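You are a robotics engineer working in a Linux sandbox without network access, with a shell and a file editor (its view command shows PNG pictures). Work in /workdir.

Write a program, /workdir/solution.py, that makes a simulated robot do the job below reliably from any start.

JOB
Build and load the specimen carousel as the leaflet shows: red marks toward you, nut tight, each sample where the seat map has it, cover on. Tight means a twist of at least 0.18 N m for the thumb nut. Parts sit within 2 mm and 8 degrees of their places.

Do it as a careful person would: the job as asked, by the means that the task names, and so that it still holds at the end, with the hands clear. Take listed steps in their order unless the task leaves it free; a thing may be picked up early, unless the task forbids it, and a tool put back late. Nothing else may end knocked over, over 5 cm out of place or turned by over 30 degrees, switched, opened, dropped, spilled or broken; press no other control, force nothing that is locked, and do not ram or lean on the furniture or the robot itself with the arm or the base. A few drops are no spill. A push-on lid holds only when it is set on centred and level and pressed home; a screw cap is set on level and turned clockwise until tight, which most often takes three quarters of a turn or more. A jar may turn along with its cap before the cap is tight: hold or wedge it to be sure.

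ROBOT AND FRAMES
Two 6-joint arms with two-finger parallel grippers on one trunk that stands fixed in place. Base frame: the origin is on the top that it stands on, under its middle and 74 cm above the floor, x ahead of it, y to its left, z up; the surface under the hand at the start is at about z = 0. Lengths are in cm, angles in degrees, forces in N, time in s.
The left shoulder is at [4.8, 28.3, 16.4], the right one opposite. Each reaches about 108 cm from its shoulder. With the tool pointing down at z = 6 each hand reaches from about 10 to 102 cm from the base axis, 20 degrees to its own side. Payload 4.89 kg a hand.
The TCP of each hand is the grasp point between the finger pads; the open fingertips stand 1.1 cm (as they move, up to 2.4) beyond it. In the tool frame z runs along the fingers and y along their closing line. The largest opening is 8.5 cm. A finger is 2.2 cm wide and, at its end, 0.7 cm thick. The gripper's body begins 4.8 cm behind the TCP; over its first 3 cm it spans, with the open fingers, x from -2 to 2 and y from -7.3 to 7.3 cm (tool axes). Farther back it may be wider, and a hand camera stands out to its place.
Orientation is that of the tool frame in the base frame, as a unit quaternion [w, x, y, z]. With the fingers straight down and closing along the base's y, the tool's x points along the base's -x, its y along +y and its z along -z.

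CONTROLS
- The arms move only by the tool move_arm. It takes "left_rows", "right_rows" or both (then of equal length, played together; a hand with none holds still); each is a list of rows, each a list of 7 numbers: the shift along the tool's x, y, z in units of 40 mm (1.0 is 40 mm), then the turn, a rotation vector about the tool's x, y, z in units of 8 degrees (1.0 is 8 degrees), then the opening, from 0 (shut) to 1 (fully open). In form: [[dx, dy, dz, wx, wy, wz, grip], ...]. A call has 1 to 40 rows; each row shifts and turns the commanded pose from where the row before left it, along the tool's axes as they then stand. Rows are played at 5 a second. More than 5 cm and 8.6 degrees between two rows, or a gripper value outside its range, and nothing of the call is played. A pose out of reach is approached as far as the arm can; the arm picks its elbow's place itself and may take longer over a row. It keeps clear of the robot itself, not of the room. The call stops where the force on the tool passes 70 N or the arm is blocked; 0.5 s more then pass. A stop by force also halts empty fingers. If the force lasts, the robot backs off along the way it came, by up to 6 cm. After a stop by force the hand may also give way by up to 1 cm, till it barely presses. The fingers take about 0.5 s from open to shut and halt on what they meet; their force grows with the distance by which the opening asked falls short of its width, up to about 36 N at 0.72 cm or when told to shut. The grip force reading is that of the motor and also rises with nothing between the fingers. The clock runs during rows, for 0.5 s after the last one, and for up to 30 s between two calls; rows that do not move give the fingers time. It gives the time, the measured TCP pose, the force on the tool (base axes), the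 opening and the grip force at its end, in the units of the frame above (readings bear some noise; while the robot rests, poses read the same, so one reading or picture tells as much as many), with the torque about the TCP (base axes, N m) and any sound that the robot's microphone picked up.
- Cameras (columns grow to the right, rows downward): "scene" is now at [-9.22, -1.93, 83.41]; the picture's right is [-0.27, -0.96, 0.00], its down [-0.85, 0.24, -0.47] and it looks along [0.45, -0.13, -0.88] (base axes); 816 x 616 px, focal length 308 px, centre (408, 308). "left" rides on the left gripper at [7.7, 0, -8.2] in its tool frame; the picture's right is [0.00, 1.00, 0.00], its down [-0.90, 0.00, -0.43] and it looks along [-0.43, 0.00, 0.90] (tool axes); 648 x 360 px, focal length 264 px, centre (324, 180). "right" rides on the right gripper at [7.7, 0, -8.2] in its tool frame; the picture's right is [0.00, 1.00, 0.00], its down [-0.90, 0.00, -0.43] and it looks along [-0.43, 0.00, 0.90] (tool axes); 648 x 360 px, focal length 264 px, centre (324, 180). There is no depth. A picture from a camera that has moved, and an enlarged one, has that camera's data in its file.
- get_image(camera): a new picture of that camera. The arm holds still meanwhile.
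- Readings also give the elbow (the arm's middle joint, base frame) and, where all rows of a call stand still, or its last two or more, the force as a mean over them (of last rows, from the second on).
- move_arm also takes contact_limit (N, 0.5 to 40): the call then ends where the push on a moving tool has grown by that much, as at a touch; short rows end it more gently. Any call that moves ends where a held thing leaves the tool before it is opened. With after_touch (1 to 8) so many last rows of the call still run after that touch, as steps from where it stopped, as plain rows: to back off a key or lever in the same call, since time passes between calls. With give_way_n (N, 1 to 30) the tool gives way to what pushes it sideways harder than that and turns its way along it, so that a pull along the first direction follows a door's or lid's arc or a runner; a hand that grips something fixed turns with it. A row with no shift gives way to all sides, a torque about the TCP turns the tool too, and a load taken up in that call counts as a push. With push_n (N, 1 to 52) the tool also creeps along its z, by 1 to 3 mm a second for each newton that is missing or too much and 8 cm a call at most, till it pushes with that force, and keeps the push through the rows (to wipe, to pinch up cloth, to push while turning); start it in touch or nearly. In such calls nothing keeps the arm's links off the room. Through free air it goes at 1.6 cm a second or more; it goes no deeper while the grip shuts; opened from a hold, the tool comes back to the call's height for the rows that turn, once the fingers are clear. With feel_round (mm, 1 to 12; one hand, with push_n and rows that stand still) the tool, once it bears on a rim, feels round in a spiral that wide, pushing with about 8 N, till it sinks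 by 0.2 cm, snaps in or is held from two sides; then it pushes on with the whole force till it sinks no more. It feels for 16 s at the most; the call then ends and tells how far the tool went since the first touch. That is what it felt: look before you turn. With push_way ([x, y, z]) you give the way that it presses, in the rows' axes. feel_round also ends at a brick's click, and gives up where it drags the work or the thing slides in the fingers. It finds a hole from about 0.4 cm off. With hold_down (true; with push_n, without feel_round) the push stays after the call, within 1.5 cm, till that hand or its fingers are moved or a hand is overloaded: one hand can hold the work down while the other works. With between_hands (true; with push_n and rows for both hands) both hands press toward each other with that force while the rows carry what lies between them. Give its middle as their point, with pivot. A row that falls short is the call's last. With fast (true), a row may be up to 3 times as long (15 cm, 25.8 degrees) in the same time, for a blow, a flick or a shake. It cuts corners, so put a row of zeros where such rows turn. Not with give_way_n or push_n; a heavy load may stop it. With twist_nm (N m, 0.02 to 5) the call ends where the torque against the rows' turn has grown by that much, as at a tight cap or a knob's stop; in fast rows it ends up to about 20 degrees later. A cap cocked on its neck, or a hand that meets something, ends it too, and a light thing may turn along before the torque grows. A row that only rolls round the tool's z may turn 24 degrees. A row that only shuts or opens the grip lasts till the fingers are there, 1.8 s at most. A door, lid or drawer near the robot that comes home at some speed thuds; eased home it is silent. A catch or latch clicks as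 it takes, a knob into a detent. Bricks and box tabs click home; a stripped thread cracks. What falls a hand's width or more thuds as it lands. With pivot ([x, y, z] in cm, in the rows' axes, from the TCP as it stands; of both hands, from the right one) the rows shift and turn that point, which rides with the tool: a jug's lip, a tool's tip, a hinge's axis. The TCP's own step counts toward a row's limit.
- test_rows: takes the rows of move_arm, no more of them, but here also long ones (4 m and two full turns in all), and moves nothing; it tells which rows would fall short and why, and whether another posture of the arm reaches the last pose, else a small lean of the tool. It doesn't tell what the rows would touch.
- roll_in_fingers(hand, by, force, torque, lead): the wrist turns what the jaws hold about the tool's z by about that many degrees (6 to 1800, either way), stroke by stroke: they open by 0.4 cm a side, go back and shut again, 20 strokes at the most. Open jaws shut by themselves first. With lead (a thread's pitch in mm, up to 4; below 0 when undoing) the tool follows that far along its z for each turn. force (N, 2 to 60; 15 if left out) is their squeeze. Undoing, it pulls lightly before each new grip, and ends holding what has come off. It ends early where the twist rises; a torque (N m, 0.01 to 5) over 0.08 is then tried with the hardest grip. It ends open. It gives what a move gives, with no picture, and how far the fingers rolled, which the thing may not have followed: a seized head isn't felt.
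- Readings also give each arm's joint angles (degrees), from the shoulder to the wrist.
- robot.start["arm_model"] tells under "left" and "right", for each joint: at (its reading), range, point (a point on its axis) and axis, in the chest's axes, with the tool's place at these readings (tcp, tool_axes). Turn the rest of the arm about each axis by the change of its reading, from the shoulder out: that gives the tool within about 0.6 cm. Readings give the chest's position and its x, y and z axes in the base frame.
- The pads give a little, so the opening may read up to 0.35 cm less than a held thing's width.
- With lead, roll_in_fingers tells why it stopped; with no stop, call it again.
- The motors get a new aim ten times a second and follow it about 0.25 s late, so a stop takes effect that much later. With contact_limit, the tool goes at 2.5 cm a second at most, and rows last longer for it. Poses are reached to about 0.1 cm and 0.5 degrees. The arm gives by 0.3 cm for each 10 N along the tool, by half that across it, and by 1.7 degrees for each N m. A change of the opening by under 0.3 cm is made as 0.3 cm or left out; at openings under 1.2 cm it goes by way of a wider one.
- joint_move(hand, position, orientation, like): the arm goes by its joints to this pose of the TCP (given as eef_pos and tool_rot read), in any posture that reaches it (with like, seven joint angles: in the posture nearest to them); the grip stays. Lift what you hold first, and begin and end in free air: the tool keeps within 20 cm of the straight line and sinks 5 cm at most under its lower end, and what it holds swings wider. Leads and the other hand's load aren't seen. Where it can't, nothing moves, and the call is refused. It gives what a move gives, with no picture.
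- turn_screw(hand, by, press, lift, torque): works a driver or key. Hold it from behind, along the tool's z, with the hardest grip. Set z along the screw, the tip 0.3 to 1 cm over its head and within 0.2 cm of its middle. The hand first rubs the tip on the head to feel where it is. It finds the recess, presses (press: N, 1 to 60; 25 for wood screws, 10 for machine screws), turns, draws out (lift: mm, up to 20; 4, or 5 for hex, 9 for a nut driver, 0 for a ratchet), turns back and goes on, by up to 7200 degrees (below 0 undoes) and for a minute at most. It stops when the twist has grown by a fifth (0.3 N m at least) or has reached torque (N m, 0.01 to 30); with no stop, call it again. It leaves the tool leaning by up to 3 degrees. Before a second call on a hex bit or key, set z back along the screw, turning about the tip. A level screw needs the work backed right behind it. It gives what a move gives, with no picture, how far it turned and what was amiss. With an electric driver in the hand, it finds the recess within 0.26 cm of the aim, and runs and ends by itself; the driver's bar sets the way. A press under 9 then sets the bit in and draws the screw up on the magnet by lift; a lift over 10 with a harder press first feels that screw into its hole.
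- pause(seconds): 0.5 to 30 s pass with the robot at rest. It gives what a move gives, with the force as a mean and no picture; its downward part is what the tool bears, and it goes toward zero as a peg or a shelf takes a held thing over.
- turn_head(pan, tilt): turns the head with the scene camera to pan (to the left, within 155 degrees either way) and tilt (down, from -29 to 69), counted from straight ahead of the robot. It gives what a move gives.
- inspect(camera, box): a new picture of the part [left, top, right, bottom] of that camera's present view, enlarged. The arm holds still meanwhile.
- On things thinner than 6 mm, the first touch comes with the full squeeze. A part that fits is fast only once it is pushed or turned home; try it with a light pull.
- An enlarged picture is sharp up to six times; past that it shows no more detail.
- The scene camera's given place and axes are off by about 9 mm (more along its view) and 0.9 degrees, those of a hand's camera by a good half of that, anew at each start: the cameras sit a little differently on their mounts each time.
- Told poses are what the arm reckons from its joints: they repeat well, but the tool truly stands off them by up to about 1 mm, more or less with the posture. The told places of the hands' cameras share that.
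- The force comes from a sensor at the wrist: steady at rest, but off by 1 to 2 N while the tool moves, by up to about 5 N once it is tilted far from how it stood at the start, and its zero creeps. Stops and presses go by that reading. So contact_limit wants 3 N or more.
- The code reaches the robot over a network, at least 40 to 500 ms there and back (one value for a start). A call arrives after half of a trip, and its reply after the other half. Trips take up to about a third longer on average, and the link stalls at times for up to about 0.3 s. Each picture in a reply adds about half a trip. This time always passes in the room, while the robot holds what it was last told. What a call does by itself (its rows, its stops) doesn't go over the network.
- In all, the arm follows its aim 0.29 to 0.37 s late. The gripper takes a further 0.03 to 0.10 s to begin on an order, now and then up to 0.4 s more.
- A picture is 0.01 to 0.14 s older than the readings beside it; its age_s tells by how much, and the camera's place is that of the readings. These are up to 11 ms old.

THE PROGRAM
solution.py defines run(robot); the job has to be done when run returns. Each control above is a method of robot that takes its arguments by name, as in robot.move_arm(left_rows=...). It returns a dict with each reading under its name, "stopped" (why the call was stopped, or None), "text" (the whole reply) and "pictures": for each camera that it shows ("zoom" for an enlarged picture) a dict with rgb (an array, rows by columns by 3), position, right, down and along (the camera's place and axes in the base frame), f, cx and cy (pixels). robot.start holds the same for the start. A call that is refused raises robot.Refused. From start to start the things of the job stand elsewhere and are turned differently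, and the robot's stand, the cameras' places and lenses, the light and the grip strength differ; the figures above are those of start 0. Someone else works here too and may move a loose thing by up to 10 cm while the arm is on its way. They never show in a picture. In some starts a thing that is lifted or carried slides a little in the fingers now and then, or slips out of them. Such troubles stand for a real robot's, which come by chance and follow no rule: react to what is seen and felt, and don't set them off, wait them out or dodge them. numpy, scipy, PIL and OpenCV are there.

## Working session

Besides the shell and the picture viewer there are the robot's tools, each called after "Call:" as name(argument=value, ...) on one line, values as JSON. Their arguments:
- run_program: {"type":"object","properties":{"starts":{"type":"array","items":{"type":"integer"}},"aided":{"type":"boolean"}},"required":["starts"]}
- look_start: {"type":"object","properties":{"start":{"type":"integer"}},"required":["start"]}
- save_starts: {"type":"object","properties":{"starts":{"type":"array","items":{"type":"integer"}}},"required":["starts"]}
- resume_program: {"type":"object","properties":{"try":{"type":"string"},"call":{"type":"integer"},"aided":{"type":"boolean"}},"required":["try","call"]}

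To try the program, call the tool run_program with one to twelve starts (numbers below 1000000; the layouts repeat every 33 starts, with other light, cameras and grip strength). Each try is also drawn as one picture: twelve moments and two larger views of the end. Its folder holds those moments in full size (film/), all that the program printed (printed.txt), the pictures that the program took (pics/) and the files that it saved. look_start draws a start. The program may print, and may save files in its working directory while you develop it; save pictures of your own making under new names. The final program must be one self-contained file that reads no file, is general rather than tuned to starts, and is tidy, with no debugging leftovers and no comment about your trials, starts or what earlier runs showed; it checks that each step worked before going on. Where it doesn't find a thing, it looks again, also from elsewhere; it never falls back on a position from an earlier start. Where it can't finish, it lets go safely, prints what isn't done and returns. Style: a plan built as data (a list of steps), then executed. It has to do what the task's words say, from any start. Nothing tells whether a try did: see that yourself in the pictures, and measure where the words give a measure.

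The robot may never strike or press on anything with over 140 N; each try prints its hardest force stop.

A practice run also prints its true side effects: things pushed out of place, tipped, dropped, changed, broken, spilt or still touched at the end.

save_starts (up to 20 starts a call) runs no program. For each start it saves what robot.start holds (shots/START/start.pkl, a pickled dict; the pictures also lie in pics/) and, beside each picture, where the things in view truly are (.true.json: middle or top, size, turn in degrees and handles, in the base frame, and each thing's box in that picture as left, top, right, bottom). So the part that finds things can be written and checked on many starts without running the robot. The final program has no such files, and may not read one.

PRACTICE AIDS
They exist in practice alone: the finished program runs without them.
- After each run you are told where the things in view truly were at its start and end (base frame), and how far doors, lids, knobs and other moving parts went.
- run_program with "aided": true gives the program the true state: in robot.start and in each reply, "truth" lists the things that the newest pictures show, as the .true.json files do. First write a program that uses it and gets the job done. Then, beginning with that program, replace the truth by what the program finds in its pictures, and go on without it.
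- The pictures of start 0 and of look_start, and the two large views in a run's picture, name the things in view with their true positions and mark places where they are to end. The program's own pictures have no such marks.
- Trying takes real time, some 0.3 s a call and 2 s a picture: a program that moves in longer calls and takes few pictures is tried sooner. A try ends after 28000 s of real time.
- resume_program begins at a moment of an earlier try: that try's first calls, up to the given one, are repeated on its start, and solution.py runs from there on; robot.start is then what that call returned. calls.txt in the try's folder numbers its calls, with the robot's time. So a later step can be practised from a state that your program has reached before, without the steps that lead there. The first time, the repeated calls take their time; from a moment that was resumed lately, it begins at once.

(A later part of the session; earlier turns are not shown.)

Call:
run_program(starts=[142,143,144,113,114,115,116,117,118,119,120,121])

```text
start 142: the program ran to its end; ended at 857 s after 445 calls; force stops 0; side effects: none; picture: runs/072_start142/film.png
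truly, at the start (base frame, cm): stage shuttle middle [14.6, -18.2, 2.8], turned 64.0 degrees; height sleeve middle [35.6, -1.5, 0.6], turned 6.0 degrees; stub turret middle [29.0, -32.8, 1.0], turned -10.0 degrees; beam current cup middle [22.4, -14.7, 1.0], turned -57.0 degrees; garnet sample middle [9.1, 0.3, 1.0], turned 63.0 degrees; alumina sample middle [42.9, -14.0, 1.0], turned 10.0 degrees; malachite sample middle [23.7, 32.4, 1.0], turned -38.0 degrees; sulphur sample middle [32.7, -11.4, 1.0], turned 82.0 degrees; graphite sample middle [19.9, -0.5, 0.8], turned -168.0 degrees; azurite sample middle [28.4, -14.4, 1.0], turned -29.0 degrees; carnelian sample middle [14.1, 23.4, 1.0], turned 98.0 degrees; fluorite sample middle [8.8, 4.7, 1.0], turned 102.0 degrees; dust cover middle [39.9, 15.9, 2.7], turned 162.0 degrees; thumb nut middle [30.8, -21.2, 0.6], turned 59.0 degrees; leaflet middle [56.4, -17.9, 13.3], turned -89.0 degrees; seat map middle [57.4, 21.5, 12.8], turned -90.0 degrees
truly, at the end (base frame, cm): stage shuttle middle [25.5, -4.5, 6.3], turned -90.0 degrees; height sleeve middle [25.5, -4.5, 5.5], turned -59.0 degrees; stub turret middle [25.5, -4.5, 7.1], turned -90.0 degrees; beam current cup middle [21.2, -4.5, 7.2], turned -72.0 degrees; garnet sample middle [22.0, -7.0, 7.2], turned 31.0 degrees; alumina sample middle [24.1, -8.6, 7.2], turned 9.0 degrees; malachite sample middle [26.8, -8.6, 7.2], turned -92.0 degrees; sulphur sample middle [28.9, -7.0, 7.2], turned -17.0 degrees; graphite sample middle [29.8, -4.5, 7.2], turned 159.0 degrees; rhodonite sample middle [29.0, -2.0, 7.2], turned -89.0 degrees; azurite sample middle [26.8, -0.4, 7.2], turned -162.0 degrees; carnelian sample middle [24.2, -0.4, 7.2], turned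 87.0 degrees; fluorite sample middle [22.0, -2.0, 7.2], turned 152.0 degrees; dust cover middle [25.4, -4.5, 9.0], turned 162.0 degrees; thumb nut middle [25.5, -4.5, 8.7], turned 61.0 degrees; stub storage block middle [26.5, 16.9, 0.8], turned -90.0 degrees
Done: find the stand
Done: find the parts
Done: loosen jammed samples
Done: clear the stand
Setback: the shuttle slipped out of the fingers
Setback: the shuttle slipped out of the fingers
Done: put the shuttle on the dowels
Done: put the sleeve on the post
Done: put the turret on the post
Done: screw the thumb nut tight
Done: put the beam current cup in seat 1
Done: put the garnet in seat 2
Done: put the alumina in seat 3
Done: put the malachite in seat 4
Done: put the sulphur in seat 5
Done: put the graphite in seat 6
Done: put the rhodonite in seat 7
Done: put the azurite in seat 8
Done: put the carnelian in seat 9
Done: put the fluorite in seat 10
Done: check the seats
Done: put the cover on
Done: take the hands clear

start 143: the program ran to its end; ended at 930 s after 441 calls; force stops 0; side effects: none; picture: runs/072_start143/film.png
truly, at the start (base frame, cm): stage shuttle middle [29.9, -26.7, 2.8], turned -127.0 degrees; height sleeve middle [40.0, -26.2, 0.6], turned 125.0 degrees; stub turret middle [8.9, -21.6, 1.0], turned -75.0 degrees; beam current cup middle [37.7, 19.1, 1.0], turned 104.0 degrees; garnet sample middle [2.5, 11.5, 1.0], turned 142.0 degrees; alumina sample middle [11.0, -8.0, 1.0], turned -134.0 degrees; malachite sample middle [33.6, 21.2, 1.0], turned -169.0 degrees; sulphur sample middle [15.4, -2.2, 1.0], turned 112.0 degrees; graphite sample middle [36.5, -9.1, 1.0], turned -176.0 degrees; rhodonite sample middle [10.9, 8.8, 1.0], turned 126.0 degrees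; azurite sample middle [29.2, -9.8, 2.0], turned -56.0 degrees; carnelian sample middle [28.7, 26.6, 1.0], turned -143.0 degrees; fluorite sample middle [18.3, 3.4, 1.0], turned 76.0 degrees; dust cover middle [39.6, 2.2, 2.7], turned 1.0 degrees; thumb nut middle [43.2, -8.4, 0.6], turned -32.0 degrees; leaflet middle [57.4, -19.5, 13.3], turned -90.0 degrees
truly, at the end (base frame, cm): stage shuttle middle [25.5, -9.5, 6.3], turned -90.0 degrees; height sleeve middle [25.5, -9.5, 5.5], turned 114.0 degrees; stub turret middle [25.5, -9.5, 7.1], turned -90.0 degrees; beam current cup middle [21.2, -9.5, 7.2], turned 105.0 degrees; garnet sample middle [22.0, -12.0, 7.2], turned 149.0 degrees; alumina sample middle [24.1, -13.5, 7.2], turned -88.0 degrees; malachite sample middle [26.8, -13.5, 7.2], turned 178.0 degrees; sulphur sample middle [28.9, -12.0, 7.2], turned -161.0 degrees; graphite sample middle [29.8, -9.5, 7.2], turned 124.0 degrees; rhodonite sample middle [28.9, -6.9, 7.2], turned 180.0 degrees; azurite sample middle [26.8, -5.4, 7.2], turned -18.0 degrees; carnelian sample middle [24.1, -5.4, 7.2], turned -90.0 degrees; fluorite sample middle [22.0, -6.9, 7.2], turned -149.0 degrees; dust cover middle [25.4, -9.4, 9.0], turned 0.0 degrees; thumb nut middle [25.5, -9.5, 8.7], turned -58.0 degrees; stub storage block middle [26.5, 12.0, 0.8], turned -90.0 degrees
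Done: find the stand
Done: find the parts
Done: loosen jammed samples
Done: clear the stand
Done: put the shuttle on the dowels
Setback: the sleeve isn't where it was
Done: put the sleeve on the post
Done: put the turret on the post
Done: screw the thumb nut tight
Done: put the beam current cup in seat 1
Done: put the garnet in seat 2
Done: put the alumina in seat 3
Done: put the malachite in seat 4
Done: put the sulphur in seat 5
Done: put the graphite in seat 6
Done: put the rhodonite in seat 7
Done: put the azurite in seat 8
Done: put the carnelian in seat 9
Done: put the fluorite in seat 10
Done: check the seats
Done: put the cover on
Done: take the hands clear

start 144: the program ran to its end; ended at 872 s after 405 calls; force stops 0; side effects: none; picture: runs/072_start144/film.png
truly, at the start (base frame, cm): stage shuttle middle [23.3, -26.0, 2.8], turned 22.0 degrees; height sleeve middle [17.5, -15.9, 0.6], turned -61.0 degrees; stub turret middle [32.8, -44.6, 1.0], turned -30.0 degrees; beam current cup middle [39.4, -3.4, 1.0], turned -172.0 degrees; garnet sample middle [25.2, -4.6, 2.0], turned 15.0 degrees; alumina sample middle [39.9, -19.3, 1.0], turned -96.0 degrees; malachite sample middle [16.4, -8.4, 1.0], turned -108.0 degrees; sulphur sample middle [41.1, 18.7, 1.0], turned 19.0 degrees; graphite sample middle [17.0, 1.4, 1.0], turned -18.0 degrees; rhodonite sample middle [32.5, -19.1, 1.0], turned 15.0 degrees; azurite sample middle [44.4, -22.4, 1.0], turned 112.0 degrees; carnelian sample middle [32.4, 31.6, 1.0], turned 47.0 degrees; fluorite sample middle [36.1, 22.5, 1.0], turned 142.0 degrees; dust cover middle [40.0, 7.5, 2.7], turned -90.0 degrees; thumb nut middle [36.2, -9.3, 0.6], turned 19.0 degrees; seat map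 middle [55.9, 21.0, 12.8], turned -90.0 degrees
truly, at the end (base frame, cm): stage shuttle middle [25.5, -9.5, 6.3], turned -90.0 degrees; height sleeve middle [25.6, -9.5, 5.5], turned -47.0 degrees; stub turret middle [25.5, -9.5, 7.1], turned -91.0 degrees; beam current cup middle [21.2, -9.4, 7.2], turned 171.0 degrees; garnet sample middle [22.0, -12.0, 7.2], turned -31.0 degrees; alumina sample middle [24.1, -13.6, 7.2], turned -66.0 degrees; malachite sample middle [26.8, -13.6, 7.2], turned -92.0 degrees; sulphur sample middle [28.9, -12.1, 7.2], turned -162.0 degrees; graphite sample middle [29.8, -9.6, 7.2], turned -17.0 degrees; rhodonite sample middle [29.0, -7.0, 7.2], turned -2.0 degrees; azurite sample middle [26.9, -5.4, 7.2], turned 51.0 degrees; carnelian sample middle [24.2, -5.4, 7.2], turned -2.0 degrees; fluorite sample middle [22.1, -6.9, 7.2], turned 150.0 degrees; dust cover middle [25.5, -9.5, 9.0], turned -91.0 degrees; thumb nut middle [25.5, -9.5, 8.7], turned 8.0 degrees; stub storage block middle [26.6, 12.0, 0.8], turned -90.0 degrees
Done: find the stand
Done: find the parts
Done: loosen jammed samples
Done: clear the stand
Done: put the shuttle on the dowels
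Done: put the sleeve on the post
Done: put the turret on the post
Done: screw the thumb nut tight
Done: put the beam current cup in seat 1
Done: put the garnet in seat 2
Done: put the alumina in seat 3
Done: put the malachite in seat 4
Done: put the sulphur in seat 5
Done: put the graphite in seat 6
Done: put the rhodonite in seat 7
Done: put the azurite in seat 8
Done: put the carnelian in seat 9
Done: put the fluorite in seat 10
Done: check the seats
Done: put the cover on
Done: take the hands clear

start 113: the program ran to its end; ended at 817 s after 429 calls; force stops 0; side effects: none; picture: runs/072_start113/film.png
truly, at the start (base frame, cm): stage shuttle middle [34.1, -5.3, 2.8], turned 72.0 degrees; height sleeve middle [7.8, -6.7, 0.6], turned 143.0 degrees; stub turret middle [5.7, -27.4, 1.0], turned -173.0 degrees; beam current cup middle [31.7, 5.5, 1.0], turned -101.0 degrees; garnet sample middle [30.5, -14.2, 1.0], turned -150.0 degrees; alumina sample middle [6.8, 11.7, 1.0], turned 2.0 degrees; malachite sample middle [5.3, 6.3, 1.0], turned -96.0 degrees; graphite sample middle [16.1, -17.3, 1.0], turned 24.0 degrees; rhodonite sample middle [13.2, 16.4, 1.0], turned -26.0 degrees; azurite sample middle [28.5, 0.3, 1.0], turned -87.0 degrees; carnelian sample middle [21.6, -5.1, 2.0], turned -47.0 degrees; fluorite sample middle [23.1, 29.7, 1.0], turned 91.0 degrees; dust cover middle [36.5, 15.9, 2.7], turned 91.0 degrees; thumb nut middle [19.4, -29.9, 0.6], turned 31.0 degrees; leaflet middle [73.6, -9.5, 13.3], turned 90.0 degrees; leaflet middle [48.7, -23.2, 13.3], turned -90.0 degrees
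truly, at the end (base frame, cm): stage shuttle middle [20.5, -9.5, 6.3], turned -89.0 degrees; height sleeve middle [20.5, -9.5, 5.5], turned 161.0 degrees; stub turret middle [20.5, -9.5, 7.1], turned -90.0 degrees; beam current cup middle [16.2, -9.5, 7.2], turned -147.0 degrees; garnet sample middle [17.0, -12.0, 7.2], turned -152.0 degrees; alumina sample middle [19.2, -13.6, 7.2], turned 3.0 degrees; malachite sample middle [21.8, -13.6, 7.2], turned 0.0 degrees; sulphur sample middle [23.9, -12.0, 7.2], turned -19.0 degrees; graphite sample middle [24.8, -9.5, 7.2], turned 39.0 degrees; rhodonite sample middle [23.9, -7.0, 7.2], turned -89.0 degrees; azurite sample middle [21.8, -5.4, 7.2], turned -163.0 degrees; carnelian sample middle [19.2, -5.4, 7.2], turned -1.0 degrees; fluorite sample middle [17.0, -7.0, 7.2], turned 89.0 degrees; dust cover middle [20.5, -9.4, 9.0], turned 90.0 degrees; thumb nut middle [20.5, -9.5, 8.7], turned 35.0 degrees; stub storage block middle [21.6, 12.0, 0.8], turned -90.0 degrees
Done: find the stand
Done: find the parts
Done: loosen jammed samples
Done: clear the stand
Done: put the shuttle on the dowels
Done: put the sleeve on the post
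Setback: the turret doesn't show in the fingers
Done: put the turret on the post
Done: screw the thumb nut tight
Done: put the beam current cup in seat 1
Done: put the garnet in seat 2
Done: put the alumina in seat 3
Done: put the malachite in seat 4
Done: put the sulphur in seat 5
Done: put the graphite in seat 6
Done: put the rhodonite in seat 7
Done: put the azurite in seat 8
Done: put the carnelian in seat 9
Done: put the fluorite in seat 10
Done: check the seats
Done: put the cover on
Done: take the hands clear

start 114: the program ran to its end; ended at 811 s after 378 calls; force stops 0; side effects: none; picture: runs/072_start114/film.png
truly, at the start (base frame, cm): stage shuttle middle [32.1, -8.3, 2.8], turned 40.0 degrees; height sleeve middle [21.1, -10.3, 0.6], turned -105.0 degrees; stub turret middle [16.8, -24.5, 1.0], turned -95.0 degrees; beam current cup middle [44.1, 9.9, 1.0], turned 134.0 degrees; garnet sample middle [37.2, 37.4, 1.0], turned -118.0 degrees; alumina sample middle [14.3, 3.1, 1.0], turned -23.0 degrees; malachite sample middle [13.7, 7.3, 1.0], turned -107.0 degrees; sulphur sample middle [38.3, 32.4, 1.0], turned -22.0 degrees; graphite sample middle [17.5, -14.9, 1.0], turned -19.0 degrees; rhodonite sample middle [16.7, 18.1, 1.0], turned 35.0 degrees; azurite sample middle [34.6, 2.0, 1.0], turned -32.0 degrees; carnelian sample middle [35.1, 9.5, 1.0], turned -132.0 degrees; fluorite sample middle [23.4, -4.8, 1.0], turned -111.0 degrees; dust cover middle [40.0, 22.5, 2.7], turned -90.0 degrees; thumb nut middle [30.4, -15.2, 0.6], turned 29.0 degrees; leaflet middle [57.7, -3.2, 13.3], turned -90.0 degrees
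truly, at the end (base frame, cm): stage shuttle middle [25.5, 5.5, 6.3], turned -90.0 degrees; height sleeve middle [25.5, 5.5, 5.5], turned -89.0 degrees; stub turret middle [25.5, 5.4, 7.1], turned -89.0 degrees; beam current cup middle [21.2, 5.3, 7.2], turned 104.0 degrees; garnet sample middle [22.1, 2.8, 7.2], turned 92.0 degrees; alumina sample middle [24.3, 1.4, 7.2], turned 53.0 degrees; malachite sample middle [26.9, 1.4, 7.2], turned -89.0 degrees; sulphur sample middle [29.0, 3.0, 7.2], turned 127.0 degrees; graphite sample middle [29.8, 5.5, 7.2], turned 75.0 degrees; rhodonite sample middle [28.9, 8.0, 7.2], turned 92.0 degrees; azurite sample middle [26.7, 9.6, 7.2], turned -160.0 degrees; carnelian sample middle [24.0, 9.5, 7.2], turned 0.0 degrees; fluorite sample middle [22.0, 7.9, 7.2], turned -148.0 degrees; dust cover middle [25.5, 5.4, 9.0], turned -118.0 degrees; thumb nut middle [25.5, 5.5, 8.7], turned 36.0 degrees; stub storage block middle [26.5, 27.0, 0.8], turned -90.0 degrees
Done: find the stand
Done: find the parts
Done: loosen jammed samples
Done: clear the stand
Done: put the shuttle on the dowels
Done: put the sleeve on the post
Done: put the turret on the post
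Done: screw the thumb nut tight
Done: put the beam current cup in seat 1
Done: put the garnet in seat 2
Done: put the alumina in seat 3
Done: put the malachite in seat 4
Done: put the sulphur in seat 5
Done: put the graphite in seat 6
Done: put the rhodonite in seat 7
Done: put the azurite in seat 8
Done: put the carnelian in seat 9
Done: put the fluorite in seat 10
Done: check the seats
Done: put the cover on
Done: take the hands clear

start 115: the program ran to its end; ended at 849 s after 414 calls; force stops 0; side effects: none; picture: runs/072_start115/film.png
truly, at the start (base frame, cm): stage shuttle middle [13.3, -11.7, 2.8], turned -167.0 degrees; height sleeve middle [24.6, -14.4, 0.6], turned -105.0 degrees; stub turret middle [12.8, -25.9, 1.0], turned -119.0 degrees; garnet sample middle [9.2, -4.6, 1.0], turned -2.0 degrees; alumina sample middle [27.6, -9.9, 1.0], turned -42.0 degrees; malachite sample middle [6.6, 8.0, 1.0], turned -164.0 degrees; sulphur sample middle [7.1, 13.0, 1.0], turned 140.0 degrees; graphite sample middle [30.7, -1.2, 1.0], turned -69.0 degrees; rhodonite sample middle [8.6, 17.4, 1.0], turned 17.0 degrees; azurite sample middle [38.6, 4.3, 1.0], turned -128.0 degrees; carnelian sample middle [30.8, 9.1, 1.0], turned 160.0 degrees; fluorite sample middle [31.8, 13.7, 1.0], turned -23.0 degrees; dust cover middle [34.7, 35.7, 2.7], turned 5.0 degrees; thumb nut middle [31.4, -7.3, 0.6], turned 29.0 degrees; leaflet middle [52.2, -12.6, 13.3], turned -89.0 degrees; leaflet middle [73.6, 0.5, 13.3], turned 90.0 degrees
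truly, at the end (base frame, cm): height sleeve middle [20.5, 0.5, 5.5], turned -179.0 degrees; stub turret middle [20.5, 0.5, 7.1], turned -90.0 degrees; beam current cup middle [16.2, 0.5, 7.2], turned 33.0 degrees; garnet sample middle [17.0, -2.0, 7.2], turned -92.0 degrees; alumina sample middle [19.2, -3.6, 7.2], turned 29.0 degrees; malachite sample middle [21.9, -3.6, 7.2], turned -178.0 degrees; sulphur sample middle [24.0, -2.0, 7.2], turned 125.0 degrees; graphite sample middle [24.8, 0.5, 7.2], turned 21.0 degrees; rhodonite sample middle [24.0, 3.0, 7.2], turned 1.0 degrees; azurite sample middle [21.9, 4.6, 7.2], turned 125.0 degrees; carnelian sample middle [19.2, 4.6, 7.2], turned 90.0 degrees; fluorite sample middle [17.1, 3.0, 7.2], turned 31.0 degrees; dust cover middle [20.5, 0.5, 9.0], turned -11.0 degrees; thumb nut middle [20.5, 0.5, 8.7], turned 18.0 degrees; stub storage block middle [21.5, 22.0, 0.8], turned -90.0 degrees; leaflet middle [52.2, -12.6, 13.3], turned -89.0 degrees
Done: find the stand
Done: find the parts
Done: loosen jammed samples
Done: clear the stand
Done: put the shuttle on the dowels
Done: put the sleeve on the post
Done: put the turret on the post
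Done: screw the thumb nut tight
Done: put the beam current cup in seat 1
Done: put the garnet in seat 2
Done: put the alumina in seat 3
Done: put the malachite in seat 4
Done: put the sulphur in seat 5
Done: put the graphite in seat 6
Done: put the rhodonite in seat 7
Done: put the azurite in seat 8
Done: put the carnelian in seat 9
Done: put the fluorite in seat 10
Done: check the seats
Setback: the fingers shut to 0.0 cm on the cover
Done: put the cover on
Done: take the hands clear

start 116: the program ran to its end; ended at 975 s after 492 calls; force stops 0; side effects: none; picture: runs/072_start116/film.png
truly, at the start (base frame, cm): stage shuttle middle [38.4, -21.9, 2.8], turned -57.0 degrees; height sleeve middle [41.3, -11.6, 0.6], turned -99.0 degrees; stub turret middle [15.6, -23.2, 1.0], turned -12.0 degrees; beam current cup middle [26.1, 4.6, 2.0], turned 71.0 degrees; alumina sample middle [36.1, 5.3, 1.0], turned 175.0 degrees; malachite sample middle [13.6, 9.0, 1.0], turned -121.0 degrees; sulphur sample middle [33.8, 35.8, 1.0], turned 63.0 degrees; graphite sample middle [28.7, -21.9, 1.0], turned 104.0 degrees; rhodonite sample middle [19.1, 0.0, 1.0], turned 99.0 degrees; azurite sample middle [27.4, -8.9, 1.0], turned -176.0 degrees; carnelian sample middle [33.3, 0.0, 1.0], turned 123.0 degrees; fluorite sample middle [40.5, 8.0, 1.0], turned -130.0 degrees; dust cover middle [39.5, 21.2, 2.7], turned -173.0 degrees; thumb nut middle [27.5, -15.2, 0.6], turned -177.0 degrees; seat map middle [56.8, 26.4, 12.8], turned -87.0 degrees; leaflet middle [57.5, -9.3, 13.3], turned -91.0 degrees
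truly, at the end (base frame, cm): stage shuttle middle [25.5, 0.5, 6.3], turned -90.0 degrees; stub turret middle [25.5, 0.5, 7.1], turned -90.0 degrees; beam current cup middle [21.2, 0.5, 7.2], turned 44.0 degrees; garnet sample middle [22.0, -2.0, 7.2], turned 150.0 degrees; alumina sample middle [24.1, -3.6, 7.2], turned -95.0 degrees; malachite sample middle [26.8, -3.6, 7.2], turned -92.0 degrees; sulphur sample middle [28.9, -2.1, 7.2], turned -90.0 degrees; graphite sample middle [29.8, 0.5, 7.2], turned 89.0 degrees; rhodonite sample middle [28.9, 3.0, 7.2], turned 89.0 degrees; azurite sample middle [26.8, 4.6, 7.2], turned -163.0 degrees; carnelian sample middle [24.2, 4.6, 7.2], turned 179.0 degrees; fluorite sample middle [22.0, 3.0, 7.2], turned -150.0 degrees; dust cover middle [25.5, 0.4, 9.0], turned -170.0 degrees; thumb nut middle [25.5, 0.5, 8.7], turned -168.0 degrees; stub storage block middle [26.5, 22.0, 0.8], turned -90.0 degrees; leaflet middle [57.5, -9.3, 13.3], turned -91.0 degrees
Done: find the stand
Done: find the parts
Done: loosen jammed samples
Done: clear the stand
Done: put the shuttle on the dowels
Done: put the sleeve on the post
Done: put the turret on the post
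Done: screw the thumb nut tight
Done: put the beam current cup in seat 1
Setback: the garnet slipped out of the fingers
Done: put the garnet in seat 2
Done: put the alumina in seat 3
Done: put the malachite in seat 4
Done: put the sulphur in seat 5
Done: put the graphite in seat 6
Done: put the rhodonite in seat 7
Done: put the azurite in seat 8
Done: put the carnelian in seat 9
Setback: the fluorite doesn't sit right
Done: put the fluorite in seat 10
Done: check the seats
Setback: the cover slipped out of the fingers
Done: put the cover on
Done: take the hands clear

start 117: the program ran to its end; ended at 990 s after 409 calls; force stops 0; side effects: none; picture: runs/072_start117/film.png
truly, at the start (base frame, cm): stage shuttle middle [39.5, 5.8, 2.8], turned -105.0 degrees; height sleeve middle [15.6, -22.6, 0.6], turned 122.0 degrees; stub turret middle [31.0, -26.2, 1.0], turned -72.0 degrees; beam current cup middle [39.9, -2.1, 1.0], turned -121.0 degrees; garnet sample middle [34.8, -1.1, 1.0], turned 146.0 degrees; alumina sample middle [9.7, 8.2, 1.0], turned -20.0 degrees; malachite sample middle [52.8, 2.8, 1.0], turned 172.0 degrees; sulphur sample middle [10.8, 20.9, 1.0], turned 29.0 degrees; graphite sample middle [15.2, 6.7, 1.0], turned 132.0 degrees; rhodonite sample middle [15.1, -7.5, 1.0], turned -24.0 degrees; azurite sample middle [13.0, -15.1, 1.0], turned -102.0 degrees; carnelian sample middle [19.6, 16.2, 0.9], turned -70.0 degrees; fluorite sample middle [15.3, 16.0, 1.0], turned 153.0 degrees; dust cover middle [39.4, 24.3, 2.7], turned 179.0 degrees; thumb nut middle [35.1, -12.0, 0.6], turned -106.0 degrees; leaflet middle [56.3, -25.5, 13.3], turned -88.0 degrees
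truly, at the end (base frame, cm): stage shuttle middle [25.5, -9.5, 6.3], turned -89.0 degrees; height sleeve middle [25.5, -9.5, 5.5], turned -178.0 degrees; stub turret middle [25.5, -9.5, 7.1], turned -89.0 degrees; beam current cup middle [21.2, -9.6, 7.2], turned -121.0 degrees; garnet sample middle [22.1, -12.1, 7.2], turned 31.0 degrees; alumina sample middle [24.2, -13.6, 7.2], turned 12.0 degrees; malachite sample middle [26.9, -13.6, 7.2], turned 93.0 degrees; sulphur sample middle [29.0, -12.0, 7.2], turned -15.0 degrees; graphite sample middle [29.8, -9.4, 7.2], turned 147.0 degrees; rhodonite sample middle [28.9, -6.9, 7.2], turned -89.0 degrees; azurite sample middle [26.7, -5.4, 7.2], turned -17.0 degrees; carnelian sample middle [24.1, -5.5, 7.2], turned 1.0 degrees; fluorite sample middle [21.9, -7.0, 7.2], turned -149.0 degrees; dust cover middle [25.5, -9.4, 9.0], turned 165.0 degrees; thumb nut middle [25.5, -9.5, 8.7], turned -114.0 degrees; stub storage block middle [26.5, 12.0, 0.8], turned -90.0 degrees
Done: find the stand
Done: find the parts
Done: loosen jammed samples
Done: clear the stand
Done: put the shuttle on the dowels
Done: put the sleeve on the post
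Done: put the turret on the post
Done: screw the thumb nut tight
Done: put the beam current cup in seat 1
Done: put the garnet in seat 2
Done: put the alumina in seat 3
Done: put the malachite in seat 4
Done: put the sulphur in seat 5
Done: put the graphite in seat 6
Done: put the rhodonite in seat 7
Done: put the azurite in seat 8
Setback: the fingers shut to 1.2 cm on the carnelian
Done: put the carnelian in seat 9
Done: put the fluorite in seat 10
Done: check the seats
Done: put the cover on
Done: take the hands clear

start 118: the program ran to its end; ended at 945 s after 393 calls; force stops 0; side effects: none; picture: runs/072_start118/film.png
truly, at the start (base frame, cm): stage shuttle middle [12.2, -12.6, 2.8], turned -151.0 degrees; height sleeve middle [15.5, -0.7, 0.6], turned 107.0 degrees; stub turret middle [24.2, -30.7, 1.0], turned 67.0 degrees; garnet sample middle [29.2, -16.9, 1.0], turned 165.0 degrees; alumina sample middle [35.6, -14.5, 1.0], turned -39.0 degrees; sulphur sample middle [32.1, 0.3, 1.0], turned -10.0 degrees; graphite sample middle [40.5, -8.3, 1.0], turned 156.0 degrees; rhodonite sample middle [18.3, 16.9, 1.0], turned -70.0 degrees; azurite sample middle [15.9, 9.5, 1.0], turned 14.0 degrees; carnelian sample middle [36.6, -3.3, 1.0], turned 169.0 degrees; fluorite sample middle [50.5, 6.8, 1.0], turned -20.0 degrees; dust cover middle [40.2, 19.9, 2.7], turned 0.0 degrees; thumb nut middle [38.0, -34.0, 0.6], turned -4.0 degrees; seat map middle [57.6, 22.5, 12.8], turned -83.0 degrees; leaflet middle [55.4, -22.3, 13.3], turned -92.0 degrees; stub storage block middle [26.5, 17.0, 0.8], turned -90.0 degrees
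truly, at the end (base frame, cm): stage shuttle middle [25.5, -4.5, 6.3], turned -91.0 degrees; height sleeve middle [25.5, -4.5, 5.5], turned 77.0 degrees; stub turret middle [25.5, -4.5, 7.1], turned -91.0 degrees; beam current cup middle [21.2, -4.4, 7.2], turned 29.0 degrees; garnet sample middle [22.0, -6.9, 7.2], turned 149.0 degrees; alumina sample middle [24.1, -8.5, 7.2], turned 20.0 degrees; malachite sample middle [26.7, -8.6, 7.2], turned -3.0 degrees; sulphur sample middle [28.9, -7.1, 7.2], turned 53.0 degrees; graphite sample middle [29.8, -4.5, 7.2], turned -146.0 degrees; rhodonite sample middle [29.0, -2.0, 7.2], turned -90.0 degrees; azurite sample middle [26.9, -0.4, 7.2], turned -162.0 degrees; carnelian sample middle [24.2, -0.3, 7.2], turned 176.0 degrees; fluorite sample middle [22.1, -1.8, 7.2], turned -30.0 degrees; dust cover middle [25.5, -4.5, 9.0], turned -1.0 degrees; thumb nut middle [25.5, -4.5, 8.7], turned 7.0 degrees; stub storage block middle [26.5, 17.0, 0.8], turned -90.0 degrees
Done: find the stand
Done: find the parts
Done: loosen jammed samples
Done: clear the stand
Done: put the shuttle on the dowels
Done: put the sleeve on the post
Done: put the turret on the post
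Done: screw the thumb nut tight
Done: put the beam current cup in seat 1
Done: put the garnet in seat 2
Done: put the alumina in seat 3
Done: put the malachite in seat 4
Done: put the sulphur in seat 5
Done: put the graphite in seat 6
Done: put the rhodonite in seat 7
Done: put the azurite in seat 8
Done: put the carnelian in seat 9
Done: put the fluorite in seat 10
Done: check the seats
Setback: the cover slipped out of the fingers
Done: put the cover on
Done: take the hands clear

start 119: the program ran to its end; ended at 1108 s after 480 calls; force stops 0; side effects: none; picture: runs/072_start119/film.png
truly, at the start (base frame, cm): stage shuttle middle [17.4, -23.6, 2.8], turned -116.0 degrees; height sleeve middle [6.5, 8.3, 0.6], turned -135.0 degrees; stub turret middle [24.5, -36.9, 1.0], turned 179.0 degrees; beam current cup middle [10.9, -0.8, 1.0], turned -149.0 degrees; garnet sample middle [4.6, 8.2, 0.8], turned 94.0 degrees; alumina sample middle [32.3, -19.5, 0.8], turned -60.0 degrees; malachite sample middle [26.5, 33.6, 1.0], turned -87.0 degrees; sulphur sample middle [31.7, -2.1, 1.0], turned -158.0 degrees; graphite sample middle [8.5, 14.4, 1.0], turned 101.0 degrees; rhodonite sample middle [30.9, -10.5, 1.0], turned -42.0 degrees; azurite sample middle [37.0, -8.4, 1.0], turned -178.0 degrees; carnelian sample middle [13.9, 4.6, 1.0], turned 1.0 degrees; fluorite sample middle [29.7, 24.5, 1.0], turned -30.0 degrees; dust cover middle [35.7, 14.0, 2.7], turned -89.0 degrees; thumb nut middle [36.9, -16.1, 0.6], turned -89.0 degrees; seat map middle [51.8, 19.6, 12.8], turned -91.0 degrees
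truly, at the end (base frame, cm): stage shuttle middle [20.5, -4.5, 6.3], turned -90.0 degrees; height sleeve middle [20.4, -4.5, 5.5], turned -136.0 degrees; stub turret middle [20.5, -4.5, 7.1], turned -91.0 degrees; beam current cup middle [16.2, -4.4, 7.2], turned -163.0 degrees; garnet sample middle [17.0, -6.9, 7.2], turned 29.0 degrees; alumina sample middle [19.0, -8.5, 7.2], turned -43.0 degrees; malachite sample middle [21.7, -8.6, 7.2], turned -92.0 degrees; sulphur sample middle [23.9, -7.1, 7.2], turned 52.0 degrees; graphite sample middle [24.8, -4.6, 7.2], turned 84.0 degrees; rhodonite sample middle [24.0, -2.1, 7.2], turned -90.0 degrees; azurite sample middle [21.9, -0.4, 7.2], turned 54.0 degrees; carnelian sample middle [19.3, -0.4, 7.2], turned -1.0 degrees; fluorite sample middle [17.1, -1.9, 7.2], turned -31.0 degrees; dust cover middle [20.4, -4.5, 9.0], turned -91.0 degrees; thumb nut middle [20.5, -4.5, 8.7], turned -93.0 degrees; stub storage block middle [21.5, 16.9, 0.8], turned -90.0 degrees
Done: find the stand
Done: find the parts
Done: loosen jammed samples
Done: clear the stand
Done: put the shuttle on the dowels
Done: put the sleeve on the post
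Setback: the turret slipped out of the fingers
Done: put the turret on the post
Done: screw the thumb nut tight
Done: put the beam current cup in seat 1
Done: put the garnet in seat 2
Done: put the alumina in seat 3
Done: put the malachite in seat 4
Done: put the sulphur in seat 5
Done: put the graphite in seat 6
Done: put the rhodonite in seat 7
Done: put the azurite in seat 8
Done: put the carnelian in seat 9
Done: put the fluorite in seat 10
Done: check the seats
Done: put the cover on
Done: take the hands clear

start 120: the program ran to its end; ended at 825 s after 385 calls; force stops 0; side effects: none; picture: runs/072_start120/film.png
truly, at the start (base frame, cm): stage shuttle middle [12.7, -1.4, 2.8], turned 3.0 degrees; height sleeve middle [41.8, -1.0, 0.6], turned -55.0 degrees; stub turret middle [21.3, -28.4, 1.0], turned -154.0 degrees; garnet sample middle [18.1, 7.4, 1.0], turned -174.0 degrees; alumina sample middle [26.3, -9.5, 1.0], turned 156.0 degrees; malachite sample middle [10.5, 4.7, 1.0], turned 61.0 degrees; sulphur sample middle [42.6, -6.0, 1.0], turned 175.0 degrees; graphite sample middle [19.2, -12.7, 1.0], turned -177.0 degrees; rhodonite sample middle [34.6, -2.5, 1.0], turned 13.0 degrees; azurite sample middle [10.9, 16.1, 1.0], turned -58.0 degrees; carnelian sample middle [36.5, 8.0, 1.0], turned 24.0 degrees; fluorite sample middle [3.8, 12.7, 1.0], turned -161.0 degrees; dust cover middle [39.2, 18.5, 2.7], turned -94.0 degrees; thumb nut middle [36.5, -12.9, 0.6], turned -7.0 degrees; leaflet middle [57.4, -9.5, 13.3], turned -90.0 degrees; seat map middle [56.3, 28.8, 12.8], turned -90.0 degrees
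truly, at the end (base frame, cm): stage shuttle middle [25.5, 0.5, 6.3], turned -90.0 degrees; stub turret middle [25.5, 0.5, 7.1], turned -91.0 degrees; beam current cup middle [21.2, 0.6, 7.2], turned -17.0 degrees; garnet sample middle [22.0, -1.9, 7.2], turned 151.0 degrees; alumina sample middle [24.2, -3.5, 7.2], turned -160.0 degrees; malachite sample middle [26.8, -3.6, 7.2], turned 2.0 degrees; sulphur sample middle [28.9, -2.0, 7.2], turned -162.0 degrees; graphite sample middle [29.8, 0.5, 7.2], turned -119.0 degrees; rhodonite sample middle [29.0, 3.0, 7.2], turned 0.0 degrees; azurite sample middle [26.9, 4.6, 7.2], turned -89.0 degrees; carnelian sample middle [24.2, 4.7, 7.2], turned -3.0 degrees; fluorite sample middle [22.1, 3.1, 7.2], turned -153.0 degrees; dust cover middle [25.5, 0.6, 9.0], turned -124.0 degrees; thumb nut middle [25.5, 0.5, 8.7], turned -22.0 degrees; stub storage block middle [26.5, 22.0, 0.8], turned -90.0 degrees; leaflet middle [57.4, -9.5, 13.3], turned -90.0 degrees
Done: find the stand
Done: find the parts
Done: loosen jammed samples
Done: clear the stand
Done: put the shuttle on the dowels
Done: put the sleeve on the post
Done: put the turret on the post
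Done: screw the thumb nut tight
Done: put the beam current cup in seat 1
Done: put the garnet in seat 2
Done: put the alumina in seat 3
Done: put the malachite in seat 4
Done: put the sulphur in seat 5
Done: put the graphite in seat 6
Done: put the rhodonite in seat 7
Done: put the azurite in seat 8
Done: put the carnelian in seat 9
Done: put the fluorite in seat 10
Done: check the seats
Done: put the cover on
Done: take the hands clear

start 121: the program ran to its end; ended at 1406 s after 604 calls; force stops 0; side effects: none; picture: runs/072_start121/film.png
truly, at the start (base frame, cm): stage shuttle middle [11.3, -4.4, 2.8], turned 22.0 degrees; height sleeve middle [36.2, -23.6, 0.6], turned -77.0 degrees; stub turret middle [38.8, -5.1, 1.0], turned 96.0 degrees; beam current cup middle [12.6, 5.0, 1.0], turned 10.0 degrees; garnet sample middle [15.2, -19.4, 1.0], turned -143.0 degrees; alumina sample middle [13.0, 19.5, 1.0], turned -166.0 degrees; malachite sample middle [39.7, 25.5, 1.0], turned -67.0 degrees; graphite sample middle [29.7, -16.9, 1.0], turned -94.0 degrees; rhodonite sample middle [26.1, 35.9, 1.0], turned 69.0 degrees; azurite sample middle [11.0, 15.1, 1.0], turned -97.0 degrees; carnelian sample middle [27.6, 3.0, 0.9], turned -171.0 degrees; fluorite sample middle [21.2, -10.0, 2.0], turned 167.0 degrees; dust cover middle [40.0, 12.5, 2.7], turned -90.0 degrees; leaflet middle [57.4, -14.5, 13.3], turned -90.0 degrees; seat map middle [57.1, 21.3, 12.8], turned -85.0 degrees; leaflet middle [78.6, -4.5, 13.3], turned 90.0 degrees
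truly, at the end (base frame, cm): stage shuttle middle [25.5, -4.5, 6.3], turned -91.0 degrees; height sleeve middle [25.5, -4.5, 5.5], turned 26.0 degrees; stub turret middle [25.5, -4.5, 7.1], turned -91.0 degrees; beam current cup middle [21.3, -4.4, 7.2], turned 10.0 degrees; garnet sample middle [22.0, -6.9, 7.2], turned -31.0 degrees; alumina sample middle [24.1, -8.5, 7.2], turned 73.0 degrees; malachite sample middle [26.8, -8.6, 7.2], turned -93.0 degrees; sulphur sample middle [29.0, -7.1, 7.2], turned 49.0 degrees; graphite sample middle [29.9, -4.6, 7.2], turned -64.0 degrees; rhodonite sample middle [29.1, -2.0, 7.2], turned 88.0 degrees; azurite sample middle [27.0, -0.4, 7.2], turned -90.0 degrees; carnelian sample middle [24.3, -0.4, 7.2], turned -93.0 degrees; fluorite sample middle [22.1, -1.9, 7.2], turned -151.0 degrees; dust cover middle [25.5, -4.5, 9.0], turned -92.0 degrees; thumb nut middle [25.5, -4.5, 8.7], turned 98.0 degrees; stub storage block middle [27.1, 16.1, 0.8], turned -89.0 degrees
Done: find the stand
Done: find the parts
Done: loosen jammed samples
Setback: the carnelian isn't where it was
Setback: the carnelian isn't where it was
Setback: not to be found: carnelian
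Setback: the fingers met something on their way to the carnelian
Setback: the carnelian isn't where it was
Done: clear the stand
Done: put the shuttle on the dowels
Done: put the sleeve on the post
Done: put the turret on the post
Done: screw the thumb nut tight
Done: put the beam current cup in seat 1
Done: put the garnet in seat 2
Done: put the alumina in seat 3
Done: put the malachite in seat 4
Done: put the sulphur in seat 5
Done: put the graphite in seat 6
Done: put the rhodonite in seat 7
Done: put the azurite in seat 8
Done: put the carnelian in seat 9
Done: put the fluorite in seat 10
Done: check the seats
Setback: the cover isn't where it was
Done: put the cover on
Done: take the hands clear
```

```bash
cd /workdir; cmp solution.py dev/cand_072.py && cmp solution.py runs/072_start121/solution.py && echo "solution.py is the file that was run"; cat runs/072_*/printed.txt | grep -c "slipped"; grep -l slipped runs/072_*/printed.txt; grep -c "Not done" runs/072_*/printed.txt | tr '\n' ' '; echo; grep -n -i "#.*\(start [0-9]\|trial\|run [0-9]\|debug\|todo\)" solution.py
```

```text
solution.py is the file that was run
6
runs/072_start116/printed.txt
runs/072_start118/printed.txt
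runs/072_start119/printed.txt
runs/072_start142/printed.txt
runs/072_start113/printed.txt:0 runs/072_start114/printed.txt:0 runs/072_start115/printed.txt:0 runs/072_start116/printed.txt:0 runs/072_start117/printed.txt:0 runs/072_start118/printed.txt:0 runs/072_start119/printed.txt:0 runs/072_start120/printed.txt:0 runs/072_start121/printed.txt:0 runs/072_start142/printed.txt:0 runs/072_start143/printed.txt:0 runs/072_start144/printed.txt:0 
```

View /workdir/runs/072_start121/film.png

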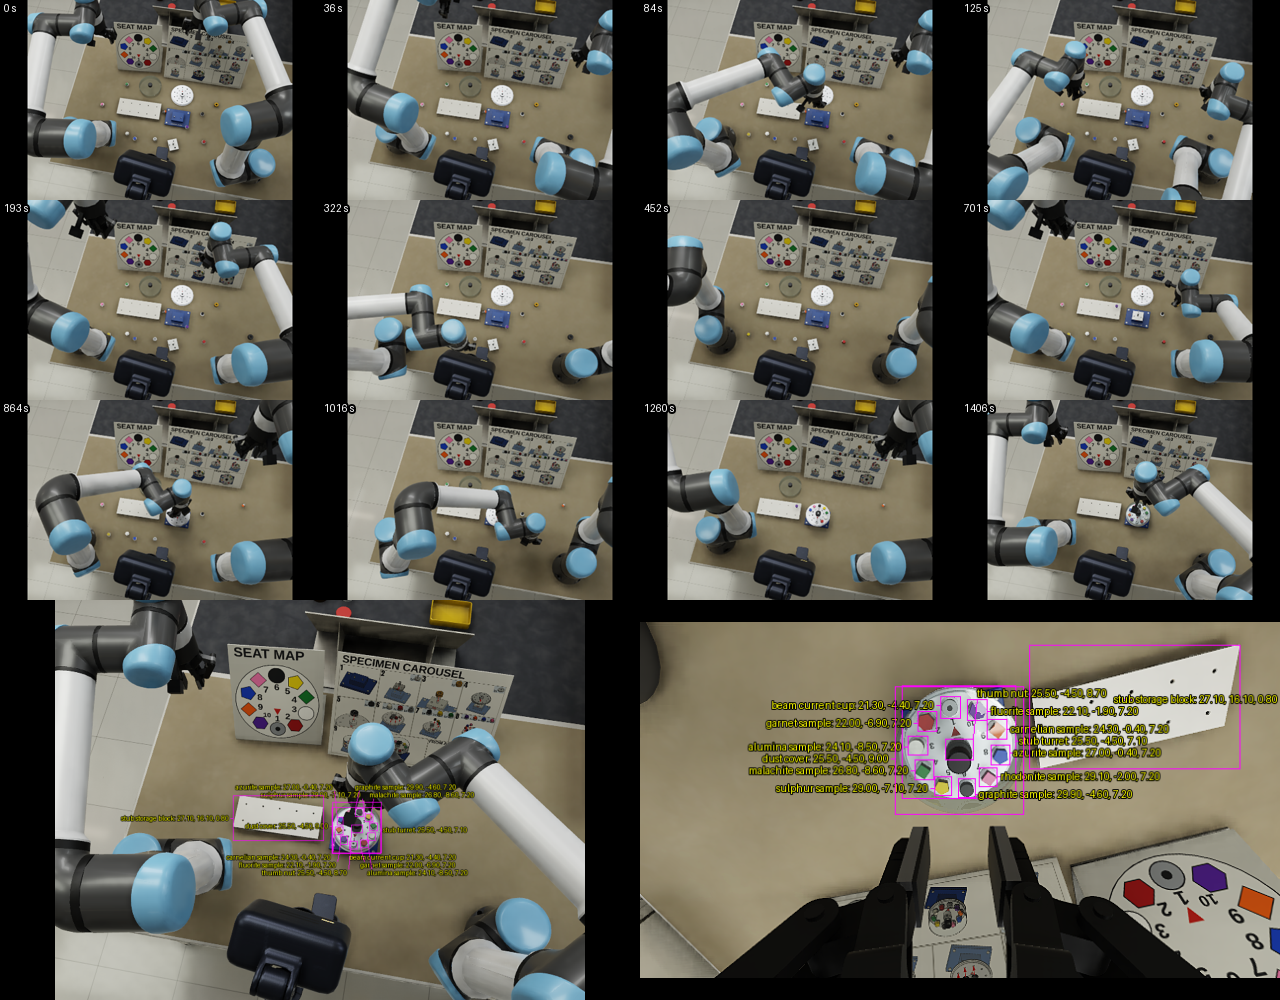

